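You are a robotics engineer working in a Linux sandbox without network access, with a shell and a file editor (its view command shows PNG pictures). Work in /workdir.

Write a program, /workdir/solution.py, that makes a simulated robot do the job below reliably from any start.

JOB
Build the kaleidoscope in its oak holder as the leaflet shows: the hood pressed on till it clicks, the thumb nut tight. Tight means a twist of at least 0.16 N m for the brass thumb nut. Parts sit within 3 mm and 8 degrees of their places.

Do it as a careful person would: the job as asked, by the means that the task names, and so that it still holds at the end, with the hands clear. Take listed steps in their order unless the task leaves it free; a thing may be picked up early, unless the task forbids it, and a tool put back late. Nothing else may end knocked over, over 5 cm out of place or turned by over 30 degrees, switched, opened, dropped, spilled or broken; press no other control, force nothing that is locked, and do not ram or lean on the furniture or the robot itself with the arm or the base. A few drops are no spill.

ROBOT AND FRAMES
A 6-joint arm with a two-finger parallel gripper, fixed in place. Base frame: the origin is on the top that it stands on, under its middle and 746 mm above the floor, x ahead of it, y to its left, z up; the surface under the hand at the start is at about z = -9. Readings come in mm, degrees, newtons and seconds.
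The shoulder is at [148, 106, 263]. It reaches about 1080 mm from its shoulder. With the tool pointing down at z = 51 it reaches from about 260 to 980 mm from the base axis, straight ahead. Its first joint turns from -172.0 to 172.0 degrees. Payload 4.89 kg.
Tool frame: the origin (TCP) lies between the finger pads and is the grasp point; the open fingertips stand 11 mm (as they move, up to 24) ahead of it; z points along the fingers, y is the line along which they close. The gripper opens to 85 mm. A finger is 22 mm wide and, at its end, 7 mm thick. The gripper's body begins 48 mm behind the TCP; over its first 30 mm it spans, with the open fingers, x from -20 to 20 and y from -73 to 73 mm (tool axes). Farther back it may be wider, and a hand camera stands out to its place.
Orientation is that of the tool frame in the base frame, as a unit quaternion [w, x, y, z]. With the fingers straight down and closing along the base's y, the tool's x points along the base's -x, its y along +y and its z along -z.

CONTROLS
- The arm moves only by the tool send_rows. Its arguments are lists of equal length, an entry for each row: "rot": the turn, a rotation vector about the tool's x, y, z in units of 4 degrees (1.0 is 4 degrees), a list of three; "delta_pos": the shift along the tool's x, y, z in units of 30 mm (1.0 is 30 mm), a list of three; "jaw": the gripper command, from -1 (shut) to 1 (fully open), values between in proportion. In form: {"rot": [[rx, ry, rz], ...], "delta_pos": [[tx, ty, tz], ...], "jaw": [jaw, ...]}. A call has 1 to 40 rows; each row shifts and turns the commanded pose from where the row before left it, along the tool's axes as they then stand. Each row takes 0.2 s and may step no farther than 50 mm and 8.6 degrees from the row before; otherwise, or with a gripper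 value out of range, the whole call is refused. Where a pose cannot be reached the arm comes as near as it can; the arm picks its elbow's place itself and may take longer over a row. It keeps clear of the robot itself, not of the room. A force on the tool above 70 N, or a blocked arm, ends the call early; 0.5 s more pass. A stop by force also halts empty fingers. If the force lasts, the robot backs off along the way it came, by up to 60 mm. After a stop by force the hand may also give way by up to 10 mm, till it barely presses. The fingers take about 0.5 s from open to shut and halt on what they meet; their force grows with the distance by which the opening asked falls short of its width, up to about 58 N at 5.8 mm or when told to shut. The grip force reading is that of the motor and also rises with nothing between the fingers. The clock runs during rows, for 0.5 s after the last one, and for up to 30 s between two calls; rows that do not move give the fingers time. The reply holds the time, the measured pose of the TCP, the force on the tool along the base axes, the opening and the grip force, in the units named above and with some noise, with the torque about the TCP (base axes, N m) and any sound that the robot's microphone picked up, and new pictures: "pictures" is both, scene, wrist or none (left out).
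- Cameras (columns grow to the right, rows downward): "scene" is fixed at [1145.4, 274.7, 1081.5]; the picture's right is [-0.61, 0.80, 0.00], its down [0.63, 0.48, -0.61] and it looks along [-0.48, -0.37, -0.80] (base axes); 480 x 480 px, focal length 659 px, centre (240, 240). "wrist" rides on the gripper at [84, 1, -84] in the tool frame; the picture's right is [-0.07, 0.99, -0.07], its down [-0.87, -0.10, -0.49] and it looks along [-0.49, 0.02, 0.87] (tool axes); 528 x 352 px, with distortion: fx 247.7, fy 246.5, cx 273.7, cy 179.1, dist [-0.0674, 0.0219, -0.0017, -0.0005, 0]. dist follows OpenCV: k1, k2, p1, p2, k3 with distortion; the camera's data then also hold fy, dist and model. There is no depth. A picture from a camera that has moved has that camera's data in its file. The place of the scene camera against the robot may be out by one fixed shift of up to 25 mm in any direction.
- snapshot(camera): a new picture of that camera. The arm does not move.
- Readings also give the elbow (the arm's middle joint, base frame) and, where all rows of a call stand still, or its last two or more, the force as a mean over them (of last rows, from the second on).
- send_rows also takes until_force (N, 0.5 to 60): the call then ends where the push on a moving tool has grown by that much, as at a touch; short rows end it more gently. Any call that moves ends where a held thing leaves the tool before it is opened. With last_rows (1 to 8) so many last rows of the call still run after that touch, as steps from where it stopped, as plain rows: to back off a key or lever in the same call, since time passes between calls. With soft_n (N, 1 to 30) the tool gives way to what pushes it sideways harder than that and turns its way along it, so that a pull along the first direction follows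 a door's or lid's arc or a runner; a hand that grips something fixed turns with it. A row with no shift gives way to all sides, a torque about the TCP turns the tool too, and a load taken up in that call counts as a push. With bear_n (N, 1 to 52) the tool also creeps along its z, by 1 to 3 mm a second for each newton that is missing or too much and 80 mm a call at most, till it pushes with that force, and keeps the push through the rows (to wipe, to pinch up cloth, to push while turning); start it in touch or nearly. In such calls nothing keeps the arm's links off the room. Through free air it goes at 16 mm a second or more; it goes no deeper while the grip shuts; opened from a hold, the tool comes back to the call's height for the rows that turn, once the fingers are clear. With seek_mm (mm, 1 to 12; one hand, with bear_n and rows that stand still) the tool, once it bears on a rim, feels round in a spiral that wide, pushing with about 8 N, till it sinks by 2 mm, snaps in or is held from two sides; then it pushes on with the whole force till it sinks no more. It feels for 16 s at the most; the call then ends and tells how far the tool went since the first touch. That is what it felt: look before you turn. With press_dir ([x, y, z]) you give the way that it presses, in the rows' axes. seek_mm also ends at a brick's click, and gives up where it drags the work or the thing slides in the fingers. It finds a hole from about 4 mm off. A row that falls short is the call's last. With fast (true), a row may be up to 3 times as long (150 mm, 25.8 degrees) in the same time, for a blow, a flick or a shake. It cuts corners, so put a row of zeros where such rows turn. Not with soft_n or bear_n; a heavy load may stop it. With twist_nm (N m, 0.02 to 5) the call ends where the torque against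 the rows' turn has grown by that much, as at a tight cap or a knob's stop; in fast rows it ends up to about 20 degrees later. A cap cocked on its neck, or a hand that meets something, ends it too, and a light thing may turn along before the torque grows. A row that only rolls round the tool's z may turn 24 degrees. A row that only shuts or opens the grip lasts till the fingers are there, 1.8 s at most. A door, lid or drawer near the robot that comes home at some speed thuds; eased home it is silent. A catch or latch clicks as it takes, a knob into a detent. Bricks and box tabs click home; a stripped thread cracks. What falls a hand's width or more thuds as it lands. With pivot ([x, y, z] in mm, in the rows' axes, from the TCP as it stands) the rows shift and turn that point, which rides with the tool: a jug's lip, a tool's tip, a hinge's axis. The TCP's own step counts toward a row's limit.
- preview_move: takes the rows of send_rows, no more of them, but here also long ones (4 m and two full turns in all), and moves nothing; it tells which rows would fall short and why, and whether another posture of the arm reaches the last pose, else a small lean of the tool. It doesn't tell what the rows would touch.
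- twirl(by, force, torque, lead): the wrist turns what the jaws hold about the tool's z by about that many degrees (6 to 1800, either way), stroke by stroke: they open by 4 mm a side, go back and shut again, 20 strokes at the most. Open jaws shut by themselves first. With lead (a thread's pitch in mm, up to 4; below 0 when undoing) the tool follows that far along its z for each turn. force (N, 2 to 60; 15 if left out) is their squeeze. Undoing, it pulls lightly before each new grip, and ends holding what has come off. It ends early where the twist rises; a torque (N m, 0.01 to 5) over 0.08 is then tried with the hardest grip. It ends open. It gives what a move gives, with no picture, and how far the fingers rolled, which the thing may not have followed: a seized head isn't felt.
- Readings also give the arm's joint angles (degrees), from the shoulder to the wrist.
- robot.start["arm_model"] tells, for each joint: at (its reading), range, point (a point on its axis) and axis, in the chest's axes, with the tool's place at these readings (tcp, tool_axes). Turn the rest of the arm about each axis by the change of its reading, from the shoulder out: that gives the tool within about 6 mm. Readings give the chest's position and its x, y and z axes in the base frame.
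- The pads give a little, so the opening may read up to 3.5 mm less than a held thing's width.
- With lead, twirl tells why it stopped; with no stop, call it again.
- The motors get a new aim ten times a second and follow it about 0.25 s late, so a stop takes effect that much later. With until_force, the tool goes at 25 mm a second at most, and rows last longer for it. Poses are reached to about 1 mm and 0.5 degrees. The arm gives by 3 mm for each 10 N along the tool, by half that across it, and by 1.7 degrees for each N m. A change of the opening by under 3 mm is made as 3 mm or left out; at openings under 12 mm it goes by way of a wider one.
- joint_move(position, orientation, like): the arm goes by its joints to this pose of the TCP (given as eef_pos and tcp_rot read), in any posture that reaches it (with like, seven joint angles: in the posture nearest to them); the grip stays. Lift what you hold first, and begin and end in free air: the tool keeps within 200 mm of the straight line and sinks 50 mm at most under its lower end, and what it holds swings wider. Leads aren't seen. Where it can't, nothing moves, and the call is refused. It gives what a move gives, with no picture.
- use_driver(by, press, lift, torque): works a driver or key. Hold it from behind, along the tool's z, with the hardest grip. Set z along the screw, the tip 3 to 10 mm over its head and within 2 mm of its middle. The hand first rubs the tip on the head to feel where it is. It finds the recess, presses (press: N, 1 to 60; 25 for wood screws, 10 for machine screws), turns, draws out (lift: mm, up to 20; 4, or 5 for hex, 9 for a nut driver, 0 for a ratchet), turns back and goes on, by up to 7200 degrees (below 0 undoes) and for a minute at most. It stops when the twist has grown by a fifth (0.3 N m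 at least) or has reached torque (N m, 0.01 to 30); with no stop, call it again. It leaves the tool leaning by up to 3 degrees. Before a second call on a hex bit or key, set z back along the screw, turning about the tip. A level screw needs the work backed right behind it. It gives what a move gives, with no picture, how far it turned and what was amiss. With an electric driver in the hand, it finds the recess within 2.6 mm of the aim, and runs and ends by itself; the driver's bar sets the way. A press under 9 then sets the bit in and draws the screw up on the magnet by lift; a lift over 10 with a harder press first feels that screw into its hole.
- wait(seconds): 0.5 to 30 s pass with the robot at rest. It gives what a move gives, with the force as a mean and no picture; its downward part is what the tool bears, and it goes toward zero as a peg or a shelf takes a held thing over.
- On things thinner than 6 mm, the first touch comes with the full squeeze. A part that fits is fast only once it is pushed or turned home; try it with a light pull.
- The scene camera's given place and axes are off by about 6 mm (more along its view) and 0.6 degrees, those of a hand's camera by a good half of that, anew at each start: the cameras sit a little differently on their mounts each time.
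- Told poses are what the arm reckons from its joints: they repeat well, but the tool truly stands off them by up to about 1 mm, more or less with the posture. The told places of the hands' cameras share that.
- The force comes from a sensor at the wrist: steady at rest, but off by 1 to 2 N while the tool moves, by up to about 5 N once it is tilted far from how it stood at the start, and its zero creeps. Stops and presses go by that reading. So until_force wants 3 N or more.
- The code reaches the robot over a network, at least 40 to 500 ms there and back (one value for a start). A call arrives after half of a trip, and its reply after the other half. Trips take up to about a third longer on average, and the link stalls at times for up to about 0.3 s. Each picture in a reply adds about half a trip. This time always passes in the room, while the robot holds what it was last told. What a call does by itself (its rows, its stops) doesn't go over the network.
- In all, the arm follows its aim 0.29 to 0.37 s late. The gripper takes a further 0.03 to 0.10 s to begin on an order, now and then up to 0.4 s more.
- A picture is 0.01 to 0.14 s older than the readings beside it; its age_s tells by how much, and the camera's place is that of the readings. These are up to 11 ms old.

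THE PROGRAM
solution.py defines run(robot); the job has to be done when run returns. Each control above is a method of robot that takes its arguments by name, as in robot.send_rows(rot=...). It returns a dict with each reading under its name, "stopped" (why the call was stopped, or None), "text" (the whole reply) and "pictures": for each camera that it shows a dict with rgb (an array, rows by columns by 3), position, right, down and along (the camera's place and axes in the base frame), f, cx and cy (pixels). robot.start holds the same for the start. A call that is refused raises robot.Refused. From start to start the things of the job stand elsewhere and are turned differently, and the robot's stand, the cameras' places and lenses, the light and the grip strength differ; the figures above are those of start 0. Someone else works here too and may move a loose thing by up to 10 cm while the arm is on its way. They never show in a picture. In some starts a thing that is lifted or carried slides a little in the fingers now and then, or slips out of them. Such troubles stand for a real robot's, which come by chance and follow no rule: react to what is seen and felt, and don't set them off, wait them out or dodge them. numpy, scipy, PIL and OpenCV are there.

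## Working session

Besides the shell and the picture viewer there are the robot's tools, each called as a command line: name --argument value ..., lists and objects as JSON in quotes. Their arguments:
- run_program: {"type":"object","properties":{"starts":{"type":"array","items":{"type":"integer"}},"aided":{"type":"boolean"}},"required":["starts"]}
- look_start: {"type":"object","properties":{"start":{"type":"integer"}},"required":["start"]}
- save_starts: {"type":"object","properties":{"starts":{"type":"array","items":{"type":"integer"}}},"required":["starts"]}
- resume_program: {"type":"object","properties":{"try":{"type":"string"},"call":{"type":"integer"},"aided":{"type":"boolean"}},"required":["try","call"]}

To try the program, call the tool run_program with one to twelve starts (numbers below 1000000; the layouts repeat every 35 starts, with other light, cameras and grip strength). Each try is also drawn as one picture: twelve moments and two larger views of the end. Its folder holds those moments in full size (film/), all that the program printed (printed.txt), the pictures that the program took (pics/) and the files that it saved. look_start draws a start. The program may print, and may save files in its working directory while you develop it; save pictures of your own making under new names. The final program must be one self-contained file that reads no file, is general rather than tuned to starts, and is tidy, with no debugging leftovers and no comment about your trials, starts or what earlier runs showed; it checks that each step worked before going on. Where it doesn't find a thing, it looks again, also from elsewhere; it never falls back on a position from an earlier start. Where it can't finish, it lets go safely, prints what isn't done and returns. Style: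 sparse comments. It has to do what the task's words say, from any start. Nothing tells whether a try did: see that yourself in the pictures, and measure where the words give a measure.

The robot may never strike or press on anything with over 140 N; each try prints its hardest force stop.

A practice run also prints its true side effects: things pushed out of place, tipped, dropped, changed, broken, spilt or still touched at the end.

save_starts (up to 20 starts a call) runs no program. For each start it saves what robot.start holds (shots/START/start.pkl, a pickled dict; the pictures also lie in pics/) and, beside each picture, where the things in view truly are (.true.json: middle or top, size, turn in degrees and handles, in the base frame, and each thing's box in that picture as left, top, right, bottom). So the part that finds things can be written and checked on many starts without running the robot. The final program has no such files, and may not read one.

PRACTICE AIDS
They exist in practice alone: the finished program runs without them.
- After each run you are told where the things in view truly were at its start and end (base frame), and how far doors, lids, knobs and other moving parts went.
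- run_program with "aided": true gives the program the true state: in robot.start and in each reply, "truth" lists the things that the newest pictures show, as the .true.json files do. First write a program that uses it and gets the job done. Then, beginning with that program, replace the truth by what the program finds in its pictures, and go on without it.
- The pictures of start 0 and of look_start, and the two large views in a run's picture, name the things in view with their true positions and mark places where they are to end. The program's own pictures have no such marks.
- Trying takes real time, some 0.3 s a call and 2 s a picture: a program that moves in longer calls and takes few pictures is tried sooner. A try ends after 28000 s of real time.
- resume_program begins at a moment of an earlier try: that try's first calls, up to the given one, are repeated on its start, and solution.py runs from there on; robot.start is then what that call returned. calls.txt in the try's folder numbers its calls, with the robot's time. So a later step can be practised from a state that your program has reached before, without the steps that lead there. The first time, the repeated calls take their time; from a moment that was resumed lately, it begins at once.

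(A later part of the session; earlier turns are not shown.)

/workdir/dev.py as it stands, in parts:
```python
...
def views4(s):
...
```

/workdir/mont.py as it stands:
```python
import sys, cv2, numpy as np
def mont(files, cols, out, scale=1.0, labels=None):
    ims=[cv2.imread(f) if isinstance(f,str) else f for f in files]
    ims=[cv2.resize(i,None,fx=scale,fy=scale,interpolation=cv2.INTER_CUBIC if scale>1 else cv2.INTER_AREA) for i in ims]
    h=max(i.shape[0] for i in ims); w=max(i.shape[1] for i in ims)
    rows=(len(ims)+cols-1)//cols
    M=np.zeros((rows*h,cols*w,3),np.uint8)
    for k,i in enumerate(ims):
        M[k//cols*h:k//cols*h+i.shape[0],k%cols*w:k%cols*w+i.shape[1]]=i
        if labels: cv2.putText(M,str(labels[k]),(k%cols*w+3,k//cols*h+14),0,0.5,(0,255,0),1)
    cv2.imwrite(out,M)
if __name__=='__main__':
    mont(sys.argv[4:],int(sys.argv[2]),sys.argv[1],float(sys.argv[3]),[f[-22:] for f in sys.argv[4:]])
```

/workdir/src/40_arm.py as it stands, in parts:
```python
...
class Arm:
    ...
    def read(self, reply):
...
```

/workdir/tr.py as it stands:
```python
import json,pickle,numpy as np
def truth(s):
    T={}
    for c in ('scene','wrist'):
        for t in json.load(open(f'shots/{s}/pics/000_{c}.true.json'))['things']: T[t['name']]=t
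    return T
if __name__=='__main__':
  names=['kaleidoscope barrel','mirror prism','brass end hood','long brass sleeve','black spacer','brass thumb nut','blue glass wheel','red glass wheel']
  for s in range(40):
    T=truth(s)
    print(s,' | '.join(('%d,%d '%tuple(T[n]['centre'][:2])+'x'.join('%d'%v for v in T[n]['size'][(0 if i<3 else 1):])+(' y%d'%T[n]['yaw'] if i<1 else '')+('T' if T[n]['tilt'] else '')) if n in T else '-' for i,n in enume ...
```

```bash
cd /workdir && cat src/00_head.py src/10_camera.py src/20_shape.py
```

```text
"""Builds the kaleidoscope: prism, hood, sleeve, wheel, spacer, wheel, thumb nut."""
import itertools
from dataclasses import dataclass, replace
from functools import cached_property

import cv2
import numpy as np
from scipy import ndimage
from scipy.optimize import least_squares
from scipy.sparse import coo_matrix
from scipy.sparse.csgraph import connected_components
from scipy.spatial import cKDTree
from scipy.spatial.transform import Rotation

UP = np.array([0.0, 0.0, 1.0])
PIXEL = 0.5


def unit(v):
    return v / np.linalg.norm(v, axis=-1, keepdims=True)


def level(degrees):
    a = np.radians(degrees)
    return np.stack([np.cos(a), np.sin(a), np.zeros_like(a)], -1)


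def bearing(v):
    return np.degrees(np.arctan2(v[1], v[0]))


def wrap(angle, period=360.0):
    return (angle + period / 2) % period - period / 2


def turn(degrees):
    return cv2.Rodrigues(np.radians(np.asarray(degrees, float)))[0]


def ramp(x, zero, one):
    return np.clip((x - zero) / (one - zero), 0, 1)


def apart(a, b):
    return np.linalg.norm(a[..., :2] - b[..., :2], axis=-1)
# ---------------------------------------------------------------- cameras

# Middle and half width of the hue, and the least saturation.
HUES = {"brass": (42, 12, 0.45), "oak": (27, 10, 0.35), "blue": (231, 16, 0.4),
        "cool": (228, 62, 0.3), "warm": (18, 42, 0.3), "red": (2, 20, 0.4)}


class Mount:
    """Error of a camera's told pose, in the camera's own axes."""

    def __init__(self, error=(0.0,) * 6):
        self.set(error)

    def set(self, error):
        self.error = np.array(error, float)
        self.shift, self.turn = self.error[:3], turn(self.error[3:])


class View:
    def __init__(self, picture, mount):
        self.mount = mount
        self.rgb = np.ascontiguousarray(picture["rgb"], np.uint8)
        self.size = np.array(self.rgb.shape[1::-1])
        self.told_place = np.array(picture["position"], float)
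        u, _, vt = np.linalg.svd(np.column_stack([picture[k] for k in ("right", "down", "along")]))
        self.told_axes = u @ vt
        self.focal = np.array([picture["f"], picture.get("fy", picture["f"])], float)
        self.centre = np.array([picture["cx"], picture["cy"]], float) - PIXEL
        self.dist = np.array(picture.get("dist", np.zeros(5)), float)
        self.clear = np.ones(self.rgb.shape[:2], np.uint8)
        self.hand = None
        self._tints = {}

    @cached_property
    def image(self):
        """The picture, balanced so that its grey areas are a neutral mid grey."""
        colours = self.rgb[::4, ::4][self.clear[::4, ::4] > 0] + 1.0
        grey = np.ones(3)
        for share in (70, 50):
            vividness = np.ptp(np.log(colours / grey), axis=1)
            grey = np.median(colours[vividness <= np.percentile(vividness, share)], 0)
        return self.rgb * (120 / grey).astype(np.float32)

    def tint(self, name):
        """How much each pixel looks like the named material, from 0 to 1."""
        if name not in self._tints:
            hue, saturation, value = cv2.split(cv2.cvtColor(cv2.GaussianBlur(self.image, (0, 0), 0.6),
                                                            cv2.COLOR_RGB2HSV))
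            if name == "black":
                self._tints[name] = ramp(value / (cv2.medianBlur(np.uint8(value.clip(1, 255)), 61)), 0.75, 0.5) \
                    * ramp(saturation * value, 22, 12)
            else:
                middle, half, vivid = HUES[name]
                self._tints[name] = ramp(np.abs(wrap(hue - middle)), half + 3, half - 3) \
                    * ramp(saturation, vivid - 0.1, vivid + 0.1) * ramp(saturation * value, 10, 22)
        return self._tints[name]

    @property
    def place(self):
        return self.told_place + self.told_axes @ self.mount.shift

    @property
    def axes(self):
        return self.told_axes @ self.mount.turn

    def project(self, points):
        c = (np.asarray(points, float) - self.place) @ self.axes
        depth = np.maximum(c[..., 2], 1.0)
        x, y = c[..., 0] / depth, c[..., 1] / depth
        k1, k2, p1, p2, k3 = self.dist
        r2 = np.minimum(x * x + y * y, 4.0)
        gain = 1 + r2 * (k1 + r2 * (k2 + r2 * k3)) + 2 * (p1 * np.clip(y, -2, 2) + p2 * np.clip(x, -2, 2))
        return np.stack([x * gain + p2 * r2, y * gain + p1 * r2], -1) * self.focal + self.centre

    def straighten(self, pixels):
        flat = ((np.asarray(pixels, float) - self.centre) / self.focal).reshape(-1, 1, 2)
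        flat = cv2.undistortPointsIter(flat, np.eye(3), self.dist, None, None, (1, 20, 0))[:, 0]
        return np.column_stack([flat, np.ones(len(flat))])

    def rays(self, pixels):
        return unit(self.straighten(pixels) @ self.axes.T)

    def on_plane(self, pixels, z):
        rays = self.rays(pixels)
        return self.place + rays * ((z - self.place[2]) / np.minimum(rays[:, 2], -0.02))[:, None]

    def sees(self, pixels):
        return sample(self.clear, pixels, cv2.INTER_NEAREST) > 0


def sample(image, pixels, mode=cv2.INTER_LINEAR):
    pixels = np.clip(np.asarray(pixels, np.float32), -1e4, 1e4)
    shape = pixels.shape[:-1]
    if not pixels.size:
        return np.zeros(shape + image.shape[2:], image.dtype)
    grid = pixels.reshape(-1, shape[-1] if shape else 1, 2)
    return cv2.remap(image, grid, None, mode).reshape(shape + image.shape[2:])


def meeting_points(origins, rays, groups):
    """For each group of rays, the point nearest to them all."""
    across = np.eye(3) - rays[:, :, None] * rays[:, None, :]
    a = np.zeros((groups.max() + 1, 3, 3)) + 1e-9 * np.eye(3)
    b = np.zeros((groups.max() + 1, 3, 1))
    np.add.at(a, groups, across)
    np.add.at(b, groups, across @ origins[:, :, None])
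    return np.linalg.solve(a, b)[..., 0]


def feature_tracks(views):
    """Features seen in several views: view index, camera-frame ray and track of each sighting."""
    sift = cv2.SIFT_create(900, contrastThreshold=0.015, enable_precise_upscale=True)
    found = []
    for view in views:
        points, looks = sift.detectAndCompute(cv2.cvtColor(view.rgb, cv2.COLOR_RGB2GRAY), view.clear)
        found.append((view.straighten([p.pt for p in points]), looks) if len(points) > 1
                     else (np.zeros((0, 3)), None))
    first = np.cumsum([0] + [len(rays) for rays, _ in found])
    links = [np.zeros((0, 2), int)]
    for i, j in itertools.combinations(range(len(views)), 2):
        if found[i][1] is None or found[j][1] is None:
            continue
        pairs = np.array([(a.queryIdx, a.trainIdx)
                          for a, b in cv2.BFMatcher().knnMatch(found[i][1], found[j][1], k=2)
                          if a.distance < 0.75 * b.distance], int).reshape(-1, 2)
        a = unit(found[i][0][pairs[:, 0]] @ views[i].axes.T)
        b = unit(found[j][0][pairs[:, 1]] @ views[j].axes.T)
        off_plane = np.sum(unit(np.cross(views[j].place - views[i].place, a)) * b, 1)
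        links.append(pairs[np.abs(off_plane) < 0.045] + first[[i, j]])
    links = np.concatenate(links)
    graph = coo_matrix((np.ones(len(links)), links.T), (first[-1], first[-1]))
    track = connected_components(graph, directed=False)[1]
    return np.repeat(np.arange(len(views)), np.diff(first)), np.concatenate([f[0] for f in found]), track


def calibrate(views, mount):
    """Sets the hand camera's mount so that the views agree; returns the points that they share."""
    index, seen, track = feature_tracks(views)
    keep = np.bincount(track)[track] >= 3

    def misses(error):
        mount.set(error)
        places = np.array([v.place for v in views])[index[keep]]
        axes = np.array([v.axes for v in views])[index[keep]]
        groups = np.unique(track[keep], return_inverse=True)[1]
        points = meeting_points(places, unit(np.einsum("nij,nj->ni", axes, seen[keep])), groups)
        local = np.einsum("nji,nj->ni", axes, points[groups] - places)
        return (local[:, :2] / np.maximum(local[:, 2:], 1) - seen[keep, :2]) * views[0].focal, points

    def cost(error):
        return np.concatenate([misses(error)[0].ravel(), error / [6, 6, 6, 1, 1, 1]])

    candidates = keep.copy()
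    for limit in (12.0, 2.5, 1.2):
        keep = candidates.copy()
        wrong = np.linalg.norm(misses(mount.error)[0], axis=1) > limit
        keep &= ~np.isin(track, track[keep][wrong])
        mount.set(least_squares(cost, mount.error, loss="soft_l1", f_scale=0.4).x)
    m, points = misses(mount.error)
    calibrate.rms = np.sqrt(np.mean(m ** 2))
    return points
# ---------------------------------------------------------------- outline models and their fit

# Colour change expected when crossing an edge from the inside out; ANY takes every change.
ANY, DARK, LIGHT = (0, 0, 0), (0.58, 0.58, 0.58), (-0.58, -0.58, -0.58)
BRASS, BLUE, PALE = (-0.6, -0.2, 0.8), (0.5, 0.3, -0.8), (0, -0.2, -1.0)


def circle(radius, x=0.0):
    return radius * level(np.arange(0, 360, 10.0))[:, :2] + [x, 0]


def triangle(apothem, cut=0.0):
    corners = 2 * apothem * level(np.array([60.0, 180.0, 300.0]))[:, :2]
    if not cut:
        return corners
    return np.array([c + cut * unit(corners[(i + k) % 3] - c) for i, c in enumerate(corners) for k in (-1, 1)])


def rectangle(x0, x1, half):
    return np.array([[x0, -half], [x1, -half], [x1, half], [x0, half]], float)


class Block:
    """An upright convex solid (or a flat mark) and the look of its top, side and bottom edges."""

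    def __init__(self, outline, z0, z1, top=None, side=None, bottom=None, solid=True, creases=False):
        self.outline, self.z0, self.z1, self.side = outline, z0, z1, side
        self.solid, self.creases = solid and z1 > z0, creases
        steps = np.roll(outline, -1, 0) - outline
        self.normals = unit(steps[:, ::-1] * [1, -1])
        self.offsets = np.sum(self.normals * outline, 1)
        rows = []
        for z, cue, way in ((z1, top, 1), (z0, bottom, -1)):
            for corner, step, normal in zip(outline, steps, self.normals) if cue else ():
                length = np.linalg.norm(step)
                if len(outline) > 8:
                    rows.append([*corner, z, *unit(corner - outline.mean(0))[::-1] * [-1, 1], 0, way, *cue])
                elif length > 5:
                    rows += [[*corner + step * t / length, z, *step / length, 0, way, *cue]
                             for t in np.linspace(2.5, length - 2.5, int(length / 2.5))]
        self.rims = np.array(rows, float).reshape(-1, 10)

    def edges(self, eye):
        """Rows of point, tangent, outward direction and cue, for an eye at this place."""
        point, tangent, way, cue = np.split(self.rims, [3, 6, 7], 1)
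        out = np.cross(tangent, UP)
        facing = np.sum(out * (eye - point), 1, keepdims=True) > 0
        lidded = (way * (eye[2] - point[:, 2:]) > 0) & (self.solid or self.z0 == self.z1)
        crease = facing & lidded & self.solid
        shown = (facing | lidded) & (self.creases | ~crease)
        rows = [np.hstack([point, tangent, np.where(lidded, out, way * UP), cue * ~crease])[shown[:, 0]]]
        lit = self.normals @ eye[:2] > self.offsets
        for i in np.flatnonzero(lit != np.roll(lit, 1)) if self.side else ():
            corner = self.outline[i]
            across = unit(np.cross([*corner - eye[:2], 0], UP))
            across *= np.sign(across[:2] @ (corner - self.outline.mean(0)))
            rows.append([[*corner, z, *UP, *across, *self.side]
                         for z in np.linspace(self.z0 + 1.5, self.z1 - 1.5, int((self.z1 - self.z0) / 2.5) + 1)])
        return np.vstack(rows)

    def hides(self, points, eye, slack=0.15):
        normals = np.vstack([np.column_stack([self.normals, np.zeros(len(self.normals))]), UP, -UP])
        room = np.r_[self.offsets, self.z1, -self.z0] - slack - points @ normals.T
        rate = (eye - points) @ normals.T + 1e-12
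        enter = np.where(rate < 0, room / rate, 0).max(1)
        leave = np.where(rate > 0, room / rate, 1).min(1)
        return np.maximum(enter, 0) < np.minimum(leave, 1)


@dataclass
class Body:
    """A model with its size, at a pose."""
    blocks: list
    scale: np.ndarray
    place: np.ndarray
    axes: np.ndarray
    match: float = 0.0

    @property
    def yaw(self):
        return bearing(self.axes[:, 0])

    def world(self, local):
        return (np.asarray(local, float) * self.scale) @ self.axes.T + self.place

    def local(self, world):
        return (world - self.place) @ self.axes / self.scale

    def hides(self, points, eye):
        points, eye = self.local(points), self.local(eye)
        return np.any([b.hides(points, eye) for b in self.blocks if b.solid], 0)

    def changed(self, by):
        """Shifted (3), turned (3, degrees) and resized (width and height, percent)."""
        return replace(self, place=self.place + by[:3], axes=turn(by[3:6]) @ self.axes,
                       scale=self.scale * (1 + by[[6, 6, 7]] / 100))


def visible_edges(body, view, others=()):
    rows = np.vstack([b.edges(body.local(view.place)) for b in body.blocks])
    points = body.world(rows[:, :3])
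    pixels = view.project(points)
    keep = view.sees(pixels)
    for solid in (body, *others):
        keep &= ~solid.hides(points, view.place)
    rows, pixels = rows[keep], pixels[keep]
    along, out = (view.project(body.world(rows[:, :3] + 0.1 * rows[:, k:k + 3])) - pixels for k in (3, 6))
    normals = unit(along[:, ::-1] * [1, -1] + 1e-12)
    normals *= np.sign(np.sum(normals * out, 1, keepdims=True))
    return rows[:, :3], pixels, normals, rows[:, 9:]


def edge_strength(view, pixels, normals, cues):
    step = sample(view.image, pixels + 0.75 * normals) - sample(view.image, pixels - 0.75 * normals)
    return np.where(cues.any(-1), np.sum(step * cues, -1), np.linalg.norm(step, axis=-1)) * view.sees(pixels)


def find_edges(view, pixels, normals, cues, reach):
    """Offset along each normal to the picture's edge, and that edge's strength."""
    offsets = np.arange(-reach, reach + 0.1, 0.25)
    strength = edge_strength(view, pixels[:, None] + offsets[:, None] * normals[:, None],
                             normals[:, None], cues[:, None])
    strength = ndimage.gaussian_filter1d(strength, 1.5, axis=1)
    before, here, after = strength[:, :-2], strength[:, 1:-1], strength[:, 2:]
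    peaks = np.where((here > before) & (here >= after), np.maximum(here, 0), 0)
    best = np.arange(len(pixels)), np.argmax(np.sqrt(peaks) * np.exp(-0.7 * (offsets[1:-1] / reach) ** 2), 1)
    bend = np.minimum(before[best] - 2 * here[best] + after[best], -1e-6)
    return offsets[1:-1][best[1]] + 0.25 * np.clip((before[best] - after[best]) / (2 * bend), -1, 1), peaks[best]


def fit(body, views, spread, reaches=(6, 4, 2.5, 2), others=()):
    """Moves the body, within the given spread per freedom, till its edges lie on the pictures'."""
    spread = np.asarray(spread, float)
    freedoms = np.diag(spread)[spread > 0] if spread.ndim == 1 else spread
    x = np.zeros(len(freedoms))
    for reach in reaches:
        sightings = []
        for view in views:
            local, pixels, normals, cues = visible_edges(body.changed(x @ freedoms), view, others)
            if len(local):
                offset, strength = find_edges(view, pixels, normals, cues, reach)
                sightings.append((view, local, pixels + offset[:, None] * normals, normals,
                                  np.clip((strength - 3) / 9, 0, 1)))
        if sum(len(s[1]) for s in sightings) < 12:
            return replace(body, match=0.0)
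        trust = np.concatenate([s[4] for s in sightings])

        def misses(x):
            moved = body.changed(x @ freedoms)
            return np.concatenate([np.sum((view.project(moved.world(local)) - found) * normals, 1)
                                   for view, local, found, normals, _ in sightings])

        miss = misses(x)
        slope = np.column_stack([(misses(x + 1e-3 * e) - miss) / 1e-3 for e in np.eye(len(x))])
        for width in np.geomspace(reach, 0.2 * reach, 8):
            weight = trust / (1 + (miss / width) ** 2)
            step = -np.linalg.solve(slope.T * weight @ slope + np.eye(len(x)), slope.T @ (weight * miss) + x)
            x, miss = x + step, miss + slope @ step
    return replace(body.changed(x @ freedoms), match=float(np.mean(trust * np.exp(-(miss / 1.2) ** 2))))
```

```bash
cd /workdir && cat src/25_kit.py src/30_hand.py src/40_arm.py src/50_search.py
```

```text
# ---------------------------------------------------------------- the kit's proportions
# Each model has its origin in the middle of its top face. Width and height are measured on the barrel.

RIM_HEIGHT, AXLE_X, AXLE_TOP, AXLE_FOOT = 144.2, 30.4, 71.0, -16.0
BARREL = [Block(triangle(15.6), -90, -22, side=BLUE),
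          Block(triangle(15.6), -22, 0, top=BLUE),
          Block(triangle(13.1), 0, 0, top=ANY),
          Block(triangle(18.6, 2.5), -19, -12),
          Block(rectangle(17, 38, 7.5), -20, AXLE_FOOT, top=BRASS),
          Block(circle(2.72, AXLE_X), AXLE_FOOT, AXLE_TOP - 1.5, top=ANY, side=ANY)]


def ring(radius, height, cue):
    return [Block(circle(radius), -height, 0, cue, cue, cue, creases=True), Block(circle(3.03), 0, 0, DARK)]


def wheel(cue):
    return [Block(circle(9.87), -12.7, 0, BRASS, creases=True), Block(circle(3.03), 0, 0, DARK),
            Block(circle(47.1), -12.7, -12.7, cue), Block(circle(50), -16.5, -12.8)]


@dataclass(eq=False)
class Part:
    name: str
    blocks: list
    height: float
    grip: tuple  # where the pads touch, along the model's x
    bite: float  # how far down from the top the pads reach
    sides: int = 0


PRISM = Part("mirror prism",
             [Block(triangle(11.5), -140.1, 0), Block(triangle(9.22), 0, 0, DARK),
              Block(triangle(11.78), -36.9, -21.7, DARK, DARK, DARK, solid=False),
              Block(triangle(11.78), -120.7, -105.8, DARK, DARK, DARK, solid=False)],
             140.1, (-23.2, 11.6), 14.0, sides=3)
HOOD = Part("hood", [Block(triangle(19.08, 4.9), -21.6, 0, BRASS, BRASS, BRASS, creases=True),
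                     Block(triangle(10.9, 2), 0, 0, PALE)], 21.6, (-33.8, 19.1), 13.0, sides=3)
SLEEVE = Part("sleeve", ring(7.65, 31.6, BRASS), 31.9, (-7.8, 7.8), 9.0)
SPACER = Part("spacer", ring(8.74, 9.1, DARK), 9.2, (-8.8, 8.8), 7.5)
NUT = Part("thumb nut", ring(13.45, 10.1, BRASS), 14.5, (-13.6, 13.6), 10.0)
BLUE_WHEEL = Part("blue wheel", wheel(BLUE), 16.5, (-9.8, 9.8), 10.5)
RED_WHEEL = Part("red wheel", wheel(BRASS), 16.5, (-9.8, 9.8), 10.5)
# ---------------------------------------------------------------- the hand's shape

def tip_depth(opening):
    """How far the fingertips stand ahead of the TCP."""
    return np.sqrt(57.5 ** 2 - (opening / 2 - 5.5) ** 2) - 33.0


def hand_hulls(opening):
    """Convex pieces of the gripper as rows of (half width, y, z) in the tool frame."""
    y, z = opening / 2, tip_depth(opening)
    finger = [[(11, y, z), (11, y + 8, z), (11, y + 13, z - 20), (11, y, z - 38), (11, y + 15, z - 38)],
              [(19.5, y, z - 38), (19.5, y + 14, z - 37), (14, y + 32, z - 45), (14, 70, z - 85),
               (19.5, 40, -75), (19.5, 3, -75)]]
    palm = [(20, -30, -50), (20, 30, -50), (36, -35, -72), (36, 35, -72)]
    return [np.array(piece) * [1, side, 1] for piece in finger for side in (1, -1)] + [np.array(palm)]


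def mask_hand(view, place, axes, opening, margin):
    hand = np.zeros_like(view.clear)
    for hull in hand_hulls(opening):
        corners = np.vstack([hull, hull * [-1, 1, 1]])
        corners = np.vstack([corners + margin * way * e for e in np.eye(3) for way in (1, -1)])
        outline = cv2.convexHull(np.clip(view.project(place + corners @ axes.T), -3000, 3000).astype(np.int32))
        cv2.fillConvexPoly(hand, outline, 1)
    hand[[0, -1]] = hand[:, [0, -1]] = 1
    view.clear = 1 - cv2.dilate(hand, np.ones((3, 3), np.uint8))
# ---------------------------------------------------------------- the arm

@dataclass
class Pose:
    """The TCP's place; the hand camera looks toward the heading, and pitch swings the fingers that way."""
    place: np.ndarray
    heading: float
    pitch: float = 0.0

    @property
    def axes(self):
        return turn([0, 0, self.heading]) @ turn([0, 180 - self.pitch, 0])

    def shifted(self, by):
        return replace(self, place=self.place + by)

    def at_height(self, z):
        return self.shifted((z - self.place[2]) * UP)

    def toward(self, other, share):
        return Pose(self.place + share * (other.place - self.place),
                    self.heading + share * (other.heading - self.heading),
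                    self.pitch + share * (other.pitch - self.pitch))


class Arm:
    def __init__(self, robot):
        self.robot, self.mount, self.jaw = robot, Mount(), 1.0
        self.read(robot.start)

    def read(self, reply):
        self.reply = reply
        w, x, y, z = reply["tcp_rot"]
        self.place, self.axes = np.array(reply["eef_pos"], float), Rotation.from_quat([x, y, z, w]).as_matrix()
        self.joints, self.opening = np.array(reply["joint angles"], float), reply["opening"]
        unwound = self.joints[0] - self.joints[-1]
        heading = unwound + wrap(bearing(self.axes[:, 1]) - 90 - unwound)
        pitch = np.degrees(np.arctan2(self.axes[:, 2] @ level(heading), -self.axes[2, 2]))
        self.pose = Pose(self.place, heading, pitch)
        return reply

    def send(self, rows, **options):
        """Sends rows of (turn in degrees, shift in mm), in the tool's axes."""
        pictures = options.pop("pictures", None)
        for first in range(0, len(rows), 40):
            some = np.array(rows[first:first + 40], float)
            if pictures and first + 40 >= len(rows):
                options["pictures"] = pictures
            self.read(self.robot.send_rows(rot=(some[:, :3] / 4).tolist(), delta_pos=(some[:, 3:] / 30).tolist(),
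                                           jaw=[self.jaw] * len(some), **options))
            if self.reply["stopped"]:
                break
        return self.reply

    def go(self, *poses, step=45.0, rest=0, **options):
        rows, last, place, axes = [], self.pose, self.place, self.axes
        for pose in poses:
            swing = np.hypot(pose.heading - last.heading, pose.pitch - last.pitch)
            count = int(max(np.linalg.norm(pose.place - last.place) / step, swing / 8.0)) + 1
            for k in range(1, count + 1):
                there = last.toward(pose, k / count)
                rows.append([*Rotation.from_matrix(axes.T @ there.axes).as_rotvec(degrees=True),
                             *(there.place - place) @ axes])
                place, axes = there.place, there.axes
            last = pose
        return self.send(rows + [[0] * 6] * rest, **options)

    def settle(self, pose, within=0.3):
        for _ in range(3):
            if np.abs(pose.place - self.place).max() < within:
                break
            self.go(pose, step=10, rest=1)

    def set_jaws(self, opening):
        self.jaw = float(np.clip(opening / 42.5 - 1, -1, 1))

    def grip(self, opening):
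        self.set_jaws(opening)
        return self.send([[0] * 6] * 2)

    def look(self, *poses, **options):
        reply = self.go(*poses, rest=2 if poses else 1, pictures="wrist", **options)
        if "wrist" not in (reply.get("pictures") or {}):
            reply = self.robot.snapshot(camera="wrist")
        view = View(reply["pictures"]["wrist"], self.mount)
        view.hand = self.place, self.axes, self.opening
        mask_hand(view, *view.hand, 0.5 if self.mount.error.any() else 7.0)
        return view
# ---------------------------------------------------------------- searching the pictures

class Grid:
    """A square of level cells round a place."""

    def __init__(self, middle, half, cell):
        self.cell = cell
        steps = np.arange(-half, half + 1, cell)
        self.points = np.stack(np.meshgrid(middle[0] + steps, middle[1] + steps, [0.0]), -1)[:, :, 0]

    def tint(self, views, name, z, doubt=0.5):
        """The share of the views in which each cell, at this height, shows the material."""
        total = count = 0.0
        for view in views:
            pixels = view.project(self.points + z * UP)
            seen = view.sees(pixels)
            total, count = total + sample(view.tint(name), pixels) * seen, count + seen
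        return total / (count + doubt)

    def disc(self, values, radius):
        steps = np.arange(-int(radius / self.cell) - 1, int(radius / self.cell) + 2)
        kernel = np.clip(radius / self.cell + 0.5 - np.hypot(*np.meshgrid(steps, steps)), 0, 1)
        return cv2.filter2D(values, -1, kernel / kernel.sum())

    def spot(self, values, radius, gap):
        """How much the values within the radius stand out from those round about."""
        inner, outer = radius + gap, radius + gap + 8
        around = (self.disc(values, outer) * outer ** 2 - self.disc(values, inner) * inner ** 2)
        return self.disc(values, radius) - 0.8 * around / (outer ** 2 - inner ** 2)

    def peaks(self, score, least, count, spacing):
        tops = (score >= ndimage.maximum_filter(score, 2 * int(spacing / self.cell) + 1)) & (score > least)
        return self.points[tops][np.argsort(-score[tops])[:count]]


def barrel_places(views, middle, half):
    """Places with a blue column standing on oak, the likeliest first."""
    grid = Grid(middle, half, 5.0)
    blue = np.mean([grid.tint(views, "blue", z) for z in (55, 70, 85, 100, 115)], 0)
    oak = np.mean([grid.tint(views, "oak", z) for z in (0, 10)], 0)
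    return grid.peaks(grid.disc(blue, 14) * grid.disc(oak, 45), 0.01, 4, 60)


def fit_barrel(views, near):
    """Tries the barrel's model in all turns and at several heights round a place."""
    grid = Grid(near, 60, 2.0)
    guesses = []
    for z in range(105, 175, 8):
        blue = grid.tint(views, "blue", z)
        size = (z + 5) / RIM_HEIGHT
        for place in grid.peaks(grid.spot(blue, 20, 6), 0.0, 1, 20):
            outlines = [Body(BARREL[:4], np.array([1, 1, size]), place + z * UP, turn([0, 0, yaw]))
                        for yaw in range(0, 120, 20)]
            guesses.append(max(outlines, key=lambda b: tint_share(views, "blue", b.world(level(
                np.arange(60.0, 360, 120)[:, None]) * np.arange(17, 28, 3.0)[:, None]))))
    tube = max((fit(b, views, [6, 6, 8, 0, 0, 10, 6, 0], (6, 4, 3, 2)) for b in guesses),
               key=lambda b: b.match, default=None)
    if tube is None:
        return None
    tube.scale[2] = (tube.place[2] + 5) / RIM_HEIGHT
    axle = [[AXLE_X, 0, z] for z in range(0, 66, 4)]
    barrel = max((replace(tube, blocks=BARREL, axes=turn([0, 0, tube.yaw + k])) for k in (0, 120, 240)),
                 key=lambda b: tint_share(views, "brass", b.world(axle)))
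    return fit(barrel, views, [3, 3, 3, 0, 0, 3, 3, 4], (4, 3, 2))


def tint_share(views, name, points):
    pixels = [view.project(points) for view in views]
    values = np.concatenate([sample(v.tint(name), p)[v.sees(p)] for v, p in zip(views, pixels)])
    return values.mean() if len(values) else 0.0


def relief(views, middle, table):
    """Points above the table on which the views agree, found by sweeping a level plane upward."""
    grid = Grid(middle, 520, 2.0)
    size = grid.points.shape[:2]
    coarse = cv2.resize(grid.points, (66, 66), interpolation=cv2.INTER_LINEAR)
    details = []
    for view in views:
        grey = np.log(view.image.mean(2) + 12)
        detail = cv2.GaussianBlur(grey, (0, 0), 1.0) - cv2.GaussianBlur(grey, (0, 0), 3.0)
        detail /= np.sqrt(cv2.GaussianBlur(detail ** 2, (0, 0), 3.0) + 0.012 ** 2)
        clear = cv2.erode(view.clear, np.ones((9, 9), np.uint8)).astype(np.float32)
        details.append(np.dstack([detail * clear, clear]))
    best, height = np.zeros(size), np.zeros(size)
    for z in table + np.arange(0, 330, 3.0):
        total, power, count = np.zeros((3, *size), np.float32)
        for view, detail in zip(views, details):
            if view.place[2] > z + 70:
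                pixels = cv2.resize(view.project(coarse + z * UP).astype(np.float32), size)
                seen, clear = cv2.split(cv2.remap(detail, pixels, None, cv2.INTER_LINEAR))
                total, power, count = total + seen, power + seen * seen, count + clear
        score = cv2.blur((total * total - power) / (count * np.maximum(count - 1, 0) + 6), (7, 7))
        height[score > best] = z
        best = np.maximum(best, score)
    relief.dev = best, height
    points = (grid.points + height[..., None] * UP)[(best > 0.3) & (height > table + 8)]
    if len(points):
        points = points[cKDTree(points).query_ball_point(points, 12, return_length=True) >= 25]
    return points
```

```bash
cd /workdir && cat dev.py devlog.py exp1.py collect1.py t4.py
```

```text
import glob,pickle,time,sys
for _f in sorted(glob.glob('/workdir/src/*.py')): exec(compile(open(_f).read(),_f,'exec'))
from mont import mont
np.set_printoptions(precision=2,suppress=True,linewidth=170)
S4=[0,2,3,5,10,11,19,20,22,27,28,33]
def load4(s): return pickle.load(open(f'/workdir/runs/004_start{s}/log.pkl','rb'))
def quat(q): return Rotation.from_quat([*q[1:],q[0]]).as_matrix()
def crop(v,P,r=30,k=5,pts=None):
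    c=np.round(v.project(np.array(P,float))).astype(int)
    im=cv2.getRectSubPix(v.rgb,(2*r+1,2*r+1),(float(np.clip(c[0],0,v.size[0]-1)),float(np.clip(c[1],0,v.size[1]-1))))[:,:,::-1]
    im=cv2.resize(im,None,fx=k,fy=k,interpolation=cv2.INTER_CUBIC)
    for col,pp in (pts or []):
        for p in pp:
            q=(p-c+r+0.5)*k-0.5
            if abs(q).max()<5000: cv2.circle(im,(int(round(q[0])),int(round(q[1]))),1,col,-1)
    return im
def overlay(v,body,P=None,r=40,k=4,others=()):
    l,px,n,c=visible_edges(body,v,others)
    return crop(v,body.place if P is None else P,r,k,[((0,255,0),px)])
def shapefit(make,q,body,views,free,reaches=(4,3,2,2)):
    """dev: fit shape params q together with pose"""
    q=np.array(q,float); F=np.diag(free)[np.array(free)>0]; x=np.zeros(len(F))
    for reach in reaches:
        A=[];R=[];W=[]
        b=replace(body,blocks=make(q)).changed(x@F)
        var=[replace(b,blocks=make(q+1e-5*e)) for e in np.eye(len(q))]+[b.changed(1e-5*f) for f in F]
        for v in views:
            l,px,n,c=visible_edges(b,v)
            if not len(l): continue
            o,s=find_edges(v,px,n,c,reach)
            al=lambda bb: np.vstack([k.edges(b.local(v.place)) for k in bb.blocks])[:,:3]
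            a0=al(b); idx=cKDTree(a0).query(l)[1]
            A.append(np.column_stack([np.sum((v.project(bb.world(al(bb)[idx]))-px)*n,1)/1e-5 for bb in var])); R.append(-o); W.append(np.clip((s-3)/9,0,1))
        A=np.vstack(A);R=np.concatenate(R);W=np.concatenate(W); d=np.zeros(A.shape[1])
        for w in np.geomspace(reach,.2*reach,8):
            ww=W/(1+((R+A@d)/w)**2); d=-np.linalg.solve(A.T*ww@A+.05*np.eye(len(d)),A.T@(ww*R))
        q=q+d[:len(q)]; x=x+d[len(q):]
    return q,replace(body,blocks=make(q)).changed(x@F),np.mean(W*np.exp(-((R+A@d)/1.2)**2))
def views4(s):
    st,log,T=load4(s)
    m=Mount(); V=[View(r['pictures']['wrist'],m) for r in log]
    if 'mask_hand' in globals():
        for v,r in zip(V,log): mask_hand(v,np.array(r['eef_pos']),quat(r['tcp_rot']),r['opening'],6)
    P=calibrate(V,m)
    if 'mask_hand' in globals():
        for v,r in zip(V,log): mask_hand(v,np.array(r['eef_pos']),quat(r['tcp_rot']),r['opening'],1)
    sc=T['blue glass wheel']['size'][0]/100; h=T['kaleidoscope barrel']['size'][2]/205
    return V,T,np.array([sc,sc,h]),P
def runviews(run,ncal=9):
    L=pickle.load(open(f'/workdir/runs/{run}/log.pkl','rb')); m=Mount(); V={}
    for i,(n,kw,r) in enumerate(L):
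        if 'eef_pos' in r: last=r
        if i and 'wrist' in (r.get('pictures') or {}):
            v=View(r['pictures']['wrist'],m); v.hand=(np.array(last['eef_pos']),quat(last['tcp_rot']),last['opening']); mask_hand(v,*v.hand,7); V[i]=v
    calibrate(list(V.values())[:ncal],m)
    for v in V.values(): mask_hand(v,*v.hand,.5)
    return L,V

class Logged:
    def __init__(s, robot):
        s._r=robot; s.start=robot.start; s.Refused=robot.Refused; s.log=[('start',{},robot.start)]; s.f=open('trace.txt','w'); s.n=0
    def __getattr__(s, name):
        def call(**kw):
            r=getattr(s._r,name)(**kw); s.log.append((name,kw,r)); s.n+=1
            o={k:v for k,v in kw.items() if k not in('rot','delta_pos','jaw')}
            x={k:v for k,v in r.items() if k not in ('stopped','text','pictures','truth','time_s','eef_pos','tcp_rot','ft_force','wrist_torque','opening','grasp_force','joint angles','elbow','chest position','chest axes') and not k.startswith(('joints allow','stop','mean f'))}
            print(s.n,name[:6],len(kw.get('jaw',[])),o or '',r.get('time_s'),r.get('eef_pos'),'F',r.get('ft_force'),'T',r.get('wrist_torque'),'o',r.get('opening'),r.get('grasp_force'),(r.get('stopped') or '')[:70],x or '',file=s.f,flush=True)
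            return r
        return call
    def note(s,*a):
        print('#',*a,file=s.f,flush=True)
_run=run
def run(robot):
    import pickle,builtins
    np.set_printoptions(precision=2,suppress=True,linewidth=170)
    L=Logged(robot); globals()['note']=L.note
    try: _run(L)
    finally: pickle.dump(L.log,open('log.pkl','wb'))

def run(robot):
    arm=Arm(robot); T={t['name']:t for t in robot.start['truth']}
    B=T['kaleidoscope barrel']; c=np.array([*B['centre'][:2],B['foot_top_z'][1]]); h0=bearing(c-[60,0,0])-12
    arm.go(arm.pose.at_height(350),Pose(c,h0+120).at_height(350))
    V=[arm.look(Pose(c+level(h0+dh)*off+dz*UP,h0+dh,t)) for dh,off,t,dz in ((120,0,0,30),(80,60,0,30),(40,0,0,30),(0,0,-25,30),(0,70,20,40),(0,0,0,30),(-40,60,0,30),(-80,0,0,30),(-120,60,0,30))]
    calibrate(V,arm.mount)
    for v in V: mask_hand(v,*v.hand,1)
    sc=T['blue glass wheel']['size'][0]/100; h=B['size'][2]/205; S=np.array([sc,sc,h])
    b=fit(Body(BARREL,S,c-71*h*UP-2.3*level(B['yaw']+90),turn([0,0,B['yaw']+90])),V,[5,5,5,0,0,3,3,3]); note('barrel',b.place,b.scale,S,b.match,b.yaw)
    S=b.scale; tip=b.world([AXLE_X,0,AXLE_TOP]); note('tip',tip)
    near=lambda a,ref,per=360: ref+wrap(a-ref,per)
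    for part,n in ((PRISM,'mirror prism'),(HOOD,'brass end hood'),(SLEEVE,'long brass sleeve'),(BLUE_WHEEL,'blue glass wheel'),(SPACER,'black spacer'),(RED_WHEEL,'red glass wheel'),(NUT,'brass thumb nut')):
        note('=====',n)
        for t in arm.reply.get('truth') or []: T[t['name']]=t
        P=np.array([*T[n]['centre'][:2],T[n]['foot_top_z'][1]]); yaw=T[n]['yaw']; hd=bearing(P)-12
        if part.sides:
            p=max([fit(Body(part.blocks,S,P+level(yaw+k)*(5.8 if n[0]=='m' else 7.6),turn([0,0,yaw+k])),V,[3,3,1,0,0,3,0,0],(3,2)) for k in(90,-90)],key=lambda b:b.match)
            p.axes=turn([0,0,near(p.yaw,hd+90,120)]); hd=near(p.yaw-90,hd)
        else: p=Body(part.blocks,S,P,turn([0,0,hd+90]))
        w=(part.grip[1]-part.grip[0])*S[0]; arm.set_jaws(w+30)
        g=Pose(p.place,hd)
        W=[arm.look(arm.pose.at_height(300),g.at_height(300),g.shifted(50*UP+60*level(hd))),arm.look(g.shifted(30*UP))]
        p=fit(p,W,[5,5,2,0,0,3*bool(part.sides),0,0]); note('part',p.place,p.place-P,p.match)
        hd=near(p.yaw-90,hd)
        g=Pose(p.world([np.mean(part.grip),0,-part.bite])+tip_depth(w)*UP,hd)
        arm.go(g,step=10,rest=1); arm.settle(g); arm.look(); arm.grip(w-4); v=arm.look()
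        rel=lambda body:((body.place-arm.place)@arm.axes, arm.axes.T@body.axes)
        def inhand(v,r):
            q=Body(part.blocks,S,arm.place+arm.axes@r[0],arm.axes@r[1])
            F=np.zeros((4,8)); F[:3,:3]=arm.axes.T*[[3],[1],[3]]; F[3,3:6]=arm.axes[:,1]*3
            q=fit(q,[v],F); r2=rel(q); note('inhand',r2[0]-r[0],Rotation.from_matrix(r2[1]@r[1].T).as_rotvec(degrees=True),q.match); return r2
        r0=rel(p); note('r0',r0[0],'w',w); inhand(v,r0)
        zc=tip[2]+part.height*h+45
        inhand(arm.look(g.shifted(30*UP),step=15),r0)
        if part.sides:
            hp=min([near(b.yaw+k-90,h0) for k in (120,-120)],key=lambda a:abs(a-h0)); goal=b.place+(8*UP if part is HOOD else 0)
        else: hp=near(b.yaw+90,h0,180); goal=tip
        t=Pose(goal,hp); t=t.shifted(-t.axes@r0[0]+(part.height*h+4)*UP)
        r1=inhand(arm.look(g.at_height(zc),t.at_height(zc),t,step=35),r0)
        t=t.shifted(-t.axes[:,1]*(r1[0][1]-r0[0][1]))
        arm.settle(t); arm.look()
        top=lambda: note('top above rim /h',(arm.place[2]-r0[0][2]-b.place[2])/S[2],'xy err',(arm.place-t.place)[:2])
        top()
        arm.go(arm.pose.shifted(-(160 if part is PRISM else 100)*UP),step=5,until_force=6); top(); arm.look(); top()
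        if part is HOOD:
            arm.send([[0]*6]*10,bear_n=50,pictures='wrist'); top(); note(arm.reply['text'])
        if part is NUT:
            for k in range(3):
                arm.read(robot.twirl(by=1800,force=20,torque=0.22,lead=1.0)); top(); note(arm.reply['text'])
                if arm.reply['stopped']: break
        arm.grip(w+12); arm.look()
        arm.look(arm.pose.at_height(tip[2]+40),step=20)
    arm.look(Pose(tip+10*UP-70*level(arm.pose.heading),arm.pose.heading,40))
    arm.go(arm.pose.at_height(330))
import numpy as np, cv2
from scipy.spatial.transform import Rotation as Rot

def axes(heading, pitch=0.0):
    return Rot.from_euler('ZY', [heading, 180 - pitch], degrees=True).as_matrix()

class Arm:
    def __init__(s, robot):
        s.r = robot; s.last = robot.start; s.jaw = 1.0
        s.p=np.array(s.last['eef_pos'],float); s.h=0.; s.t=0.
    def go(s, p, h=None, t=0., step=45., still=2, **kw):
        h=s.h if h is None else h
        p=np.array(p,float)
        n=int(max(1,np.ceil(np.linalg.norm(p-s.p)/step),np.ceil(np.hypot(h-s.h,t-s.t)/8.4)))
        P=np.linspace(s.p,p,n+1); R=[axes(*x) for x in np.linspace([s.h,s.t],[h,t],n+1)]
        rows=[((Rot.from_matrix(R[i].T@R[i+1]).as_rotvec(degrees=True)/4).tolist(),(R[i].T@(P[i+1]-P[i])/30).tolist()) for i in range(n)]+[([0,0,0],[0,0,0])]*still
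        for i in range(0,len(rows),40):
            c=rows[i:i+40]
            s.last = s.r.send_rows(rot=[a for a,b in c], delta_pos=[b for a,b in c], jaw=[s.jaw]*len(c), **(kw if i+40>=len(rows) else {}))
        s.p,s.h,s.t=p,h,t
        print('go',p.round(1),round(h,1),t,'->',(np.array(s.last['eef_pos'])-p).round(1),s.last['stopped'],s.last['joint angles'],s.last['tcp_rot'],file=open('go.txt','a'))
        return s.last

def run(robot):
    import pickle
    a=Arm(robot); log=[]
    T={t['name']:t for t in robot.start['truth']}
    sc=robot.start['pictures']['scene']; c=sc['position']-sc['along']*(sc['position'][2]-60)/sc['along'][2]
    if 'kaleidoscope barrel' in T: c=np.array(T['kaleidoscope barrel']['centre'])
    c=c[:2]; j=np.array([60,0.]); h0=np.degrees(np.arctan2(*(c-j)[::-1]))-12
    a.jaw=-1
    a.go([*a.p[:2],max(a.p[2],350)],still=0)
    for dh in np.arange(-157.5,158,45):
        h=h0+dh; u=np.array([np.cos(np.radians(h)),np.sin(np.radians(h))])
        p=c+u*190; r=np.linalg.norm(p-j); p=j+(p-j)*np.clip(r,330,830)/r
        q1=np.degrees(np.arctan2(*(p-j)[::-1])-np.arcsin(134/np.linalg.norm(p-j)))
        r=a.go([*p,350],np.clip(h,q1-168,q1+168),pictures='wrist'); log.append(r)
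        T.update({t['name']:t for t in r['truth']})
    a.jaw=1
    r=a.go([*c,350],h0+120,pictures='wrist'); log.append(r);T.update({t['name']:t for t in r['truth']})
    B=T['kaleidoscope barrel']; c=np.array(B['centre'][:2]); top=B['foot_top_z'][1]
    for dh,off,t,dz in ((120,0,0,30),(80,60,0,30),(40,0,0,30),(0,0,-25,30),(0,70,20,40),(0,0,0,30),(-40,60,0,30),(-80,0,0,30),(-120,60,0,30)):
        h=h0+dh; u=np.array([np.cos(np.radians(h)),np.sin(np.radians(h))])
        r=a.go([*(c+u*off),top+dz],h,t,pictures='wrist'); log.append(r)
    pickle.dump((robot.start,log,T),open('log.pkl','wb'))
exec(open('dev.py').read())
from tr import truth
for s in range(40):
    st=pickle.load(open(f'shots/{s}/start.pkl','rb')); v=View(st['pictures']['scene'],Mount())
    mid=v.on_plane([v.centre],0)[0]
    c=barrel_places([v],mid,500); B=truth(s).get('kaleidoscope barrel')
    print(s,(int(apart(c[0],np.array(B['centre']))) if B else c[0][:2].round()),len(c),end=' | ')
print()
ims=[]
for s in S4:
    V,T,S,P=views4(s); B=T['kaleidoscope barrel']; c=np.array(B['centre']); t=time.time()
    p=barrel_places(V[:9],c+[40,30,0],300)[0]
    b=fit_barrel(V[:9],p); t1=time.time()
    b2=fit(b,V[9:],[3,3,3,0,0,3,3,4])
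    tz=T['mirror prism']['foot_top_z'][0]
    pts=relief(V,c,tz)
    print(s,apart(p,c).round(),b.place-b2.place,b.scale[1:]/S[1:],(b2.scale[1:]/S[1:]-1)*100,round(wrap(b2.yaw-B['yaw']-90),1),round(b.match,2),round(b2.match,2),len(pts),round(t1-t,1),round(time.time()-t1,1))
    im=np.zeros((521,521),np.uint8); ij=((pts[:,:2]-c[:2]+520)/2).round().astype(int); im[ij[:,1],ij[:,0]]=np.clip((pts[:,2]-tz)*.8+10,0,255)
    im=cv2.applyColorMap(im,cv2.COLORMAP_TURBO)*(im>0)[...,None].astype(np.uint8)
    for n,t in T.items():
        if 'bottle' in n or 'cup' in n: cv2.circle(im,tuple(((np.array(t['centre'][:2])-c[:2]+520)/2).astype(int).tolist()),int(t['size'][0]/4)+3,(255,255,255),1)
    ims.append(im[::-1].copy())
mont(ims,4,'tmp/a.png',.9,S4)
```

View /workdir/start0/pics/000_scene.png

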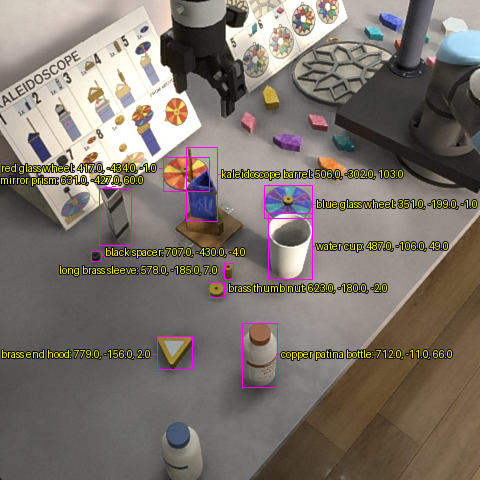

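```bash
cd /workdir && cat > t5.py <<'E'
exec(open('dev.py').read())
V,T,S,P=views4(0)
mont([v.rgb[:,:,::-1].copy() for v in V[:12]],3,'tmp/a.png',1,list(range(12)))
for n,t in T.items(): print(n,t['centre'],t['size'],t.get('yaw'))
st=pickle.load(open('shots/0/start.pkl','rb'))
print(st['arm_model']); print([k for k in st])
E
python3 t5.py; cat tr.py
```

```text
mirror prism [631.0, -427.0, 60.0] [42.0, 37.0, 139.0] -113.0
long brass sleeve [578.0, -185.0, 7.0] [16.0, 16.0, 32.0] 113.0
blue glass wheel [351.0, -199.0, -1.0] [105.0, 105.0, 16.0] -76.0
black spacer [707.0, -430.0, -4.0] [18.0, 18.0, 9.0] -122.0
red glass wheel [417.0, -434.0, -1.0] [105.0, 105.0, 16.0] 66.0
brass end hood [779.0, -156.0, 2.0] [64.0, 56.0, 21.0] 125.0
brass thumb nut [623.0, -180.0, -2.0] [29.0, 29.0, 14.0] -103.0
kaleidoscope barrel [506.0, -302.0, 103.0] [63.0, 75.0, 203.0] 176.0
water cup [487.0, -106.0, 49.0] [83.0, 81.0, 117.0] 158.0
copper patina bottle [712.0, -11.0, 66.0] [59.0, 59.0, 150.0] -175.0
orange glass petal [213.0, -181.0, 2.0] [31.0, 68.0, 22.0] 174.0
purple glass petal [205.0, -304.0, 2.0] [31.0, 68.0, 22.0] -157.0
teal glass lozenge [129.0, -197.0, 1.0] [35.0, 61.0, 20.0] 177.0
pink glass lozenge [205.0, -416.0, 1.0] [35.0, 61.0, 20.0] 138.0
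kaleidoscope leaflet [481.0, -615.0, 123.0] [420.0, 200.0, 264.0] 177.0
yellow glass petal [101.0, -428.0, 2.0] [31.0, 68.0, 22.0] 137.0
grinder coolant bottle [923.0, -6.0, 66.0] [59.0, 59.0, 150.0] 47.0
{'at': [-39.86, 5.97, 0.0, 89.07, 95.06, 90.03, -39.93], 'range': [[-170.0, 170.0], [-95.0, 112.0], [0.0, 0.0], [2.0, 164.0], [-66.0, 273.0], [-170.0, 170.0], [-175.0, 175.0]], 'point': [[60.0, 0.0, 0.0], [148.5, 105.9, 0.0], [148.5, 105.9, 0.0], [98.4, -22.9, 422.7], [398.1, -273.2, 388.3], [479.5, -175.7, 388.3], [556.3, -239.9, 288.4]], 'axis': [[0.0, 0.0, 1.0], [0.641, 0.7676, 0.0], [0.0, 0.0, 0.0], [0.641, 0.7676, 0.0], [-0.641, -0.7676, 0.0], [-0.7676, 0.641, -0.0005], [0.0001, -0.0007, -1.0]], 'slides': [False, False, False, False, False, False, False], 'tcp': [556.3, -240.0, 146.3], 'tool_axes': [[-1.0, -0.0011, -0.0001], [-0.0011, 1.0, -0.0007], [0.0001, -0.0007, -1.0]]}
['stopped', 'text', 'time_s', 'eef_pos', 'tcp_rot', 'ft_force', 'wrist_torque', 'opening', 'grasp_force', 'joint angles', 'elbow', 'chest position', 'chest axes', 'pictures', 'arm_model']
import json,pickle,numpy as np
def truth(s):
    T={}
    for c in ('scene','wrist'):
        for t in json.load(open(f'shots/{s}/pics/000_{c}.true.json'))['things']: T[t['name']]=t
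    return T
if __name__=='__main__':
  names=['kaleidoscope barrel','mirror prism','brass end hood','long brass sleeve','black spacer','brass thumb nut','blue glass wheel','red glass wheel']
  for s in range(40):
    T=truth(s)
    print(s,' | '.join(('%d,%d '%tuple(T[n]['centre'][:2])+'x'.join('%d'%v for v in T[n]['size'][(0 if i<3 else 1):])+(' y%d'%T[n]['yaw'] if i<1 else '')+('T' if T[n]['tilt'] else '')) if n in T else '-' for i,n in enumerate(names)), T[names[1]]['foot_top_z'][0])
```

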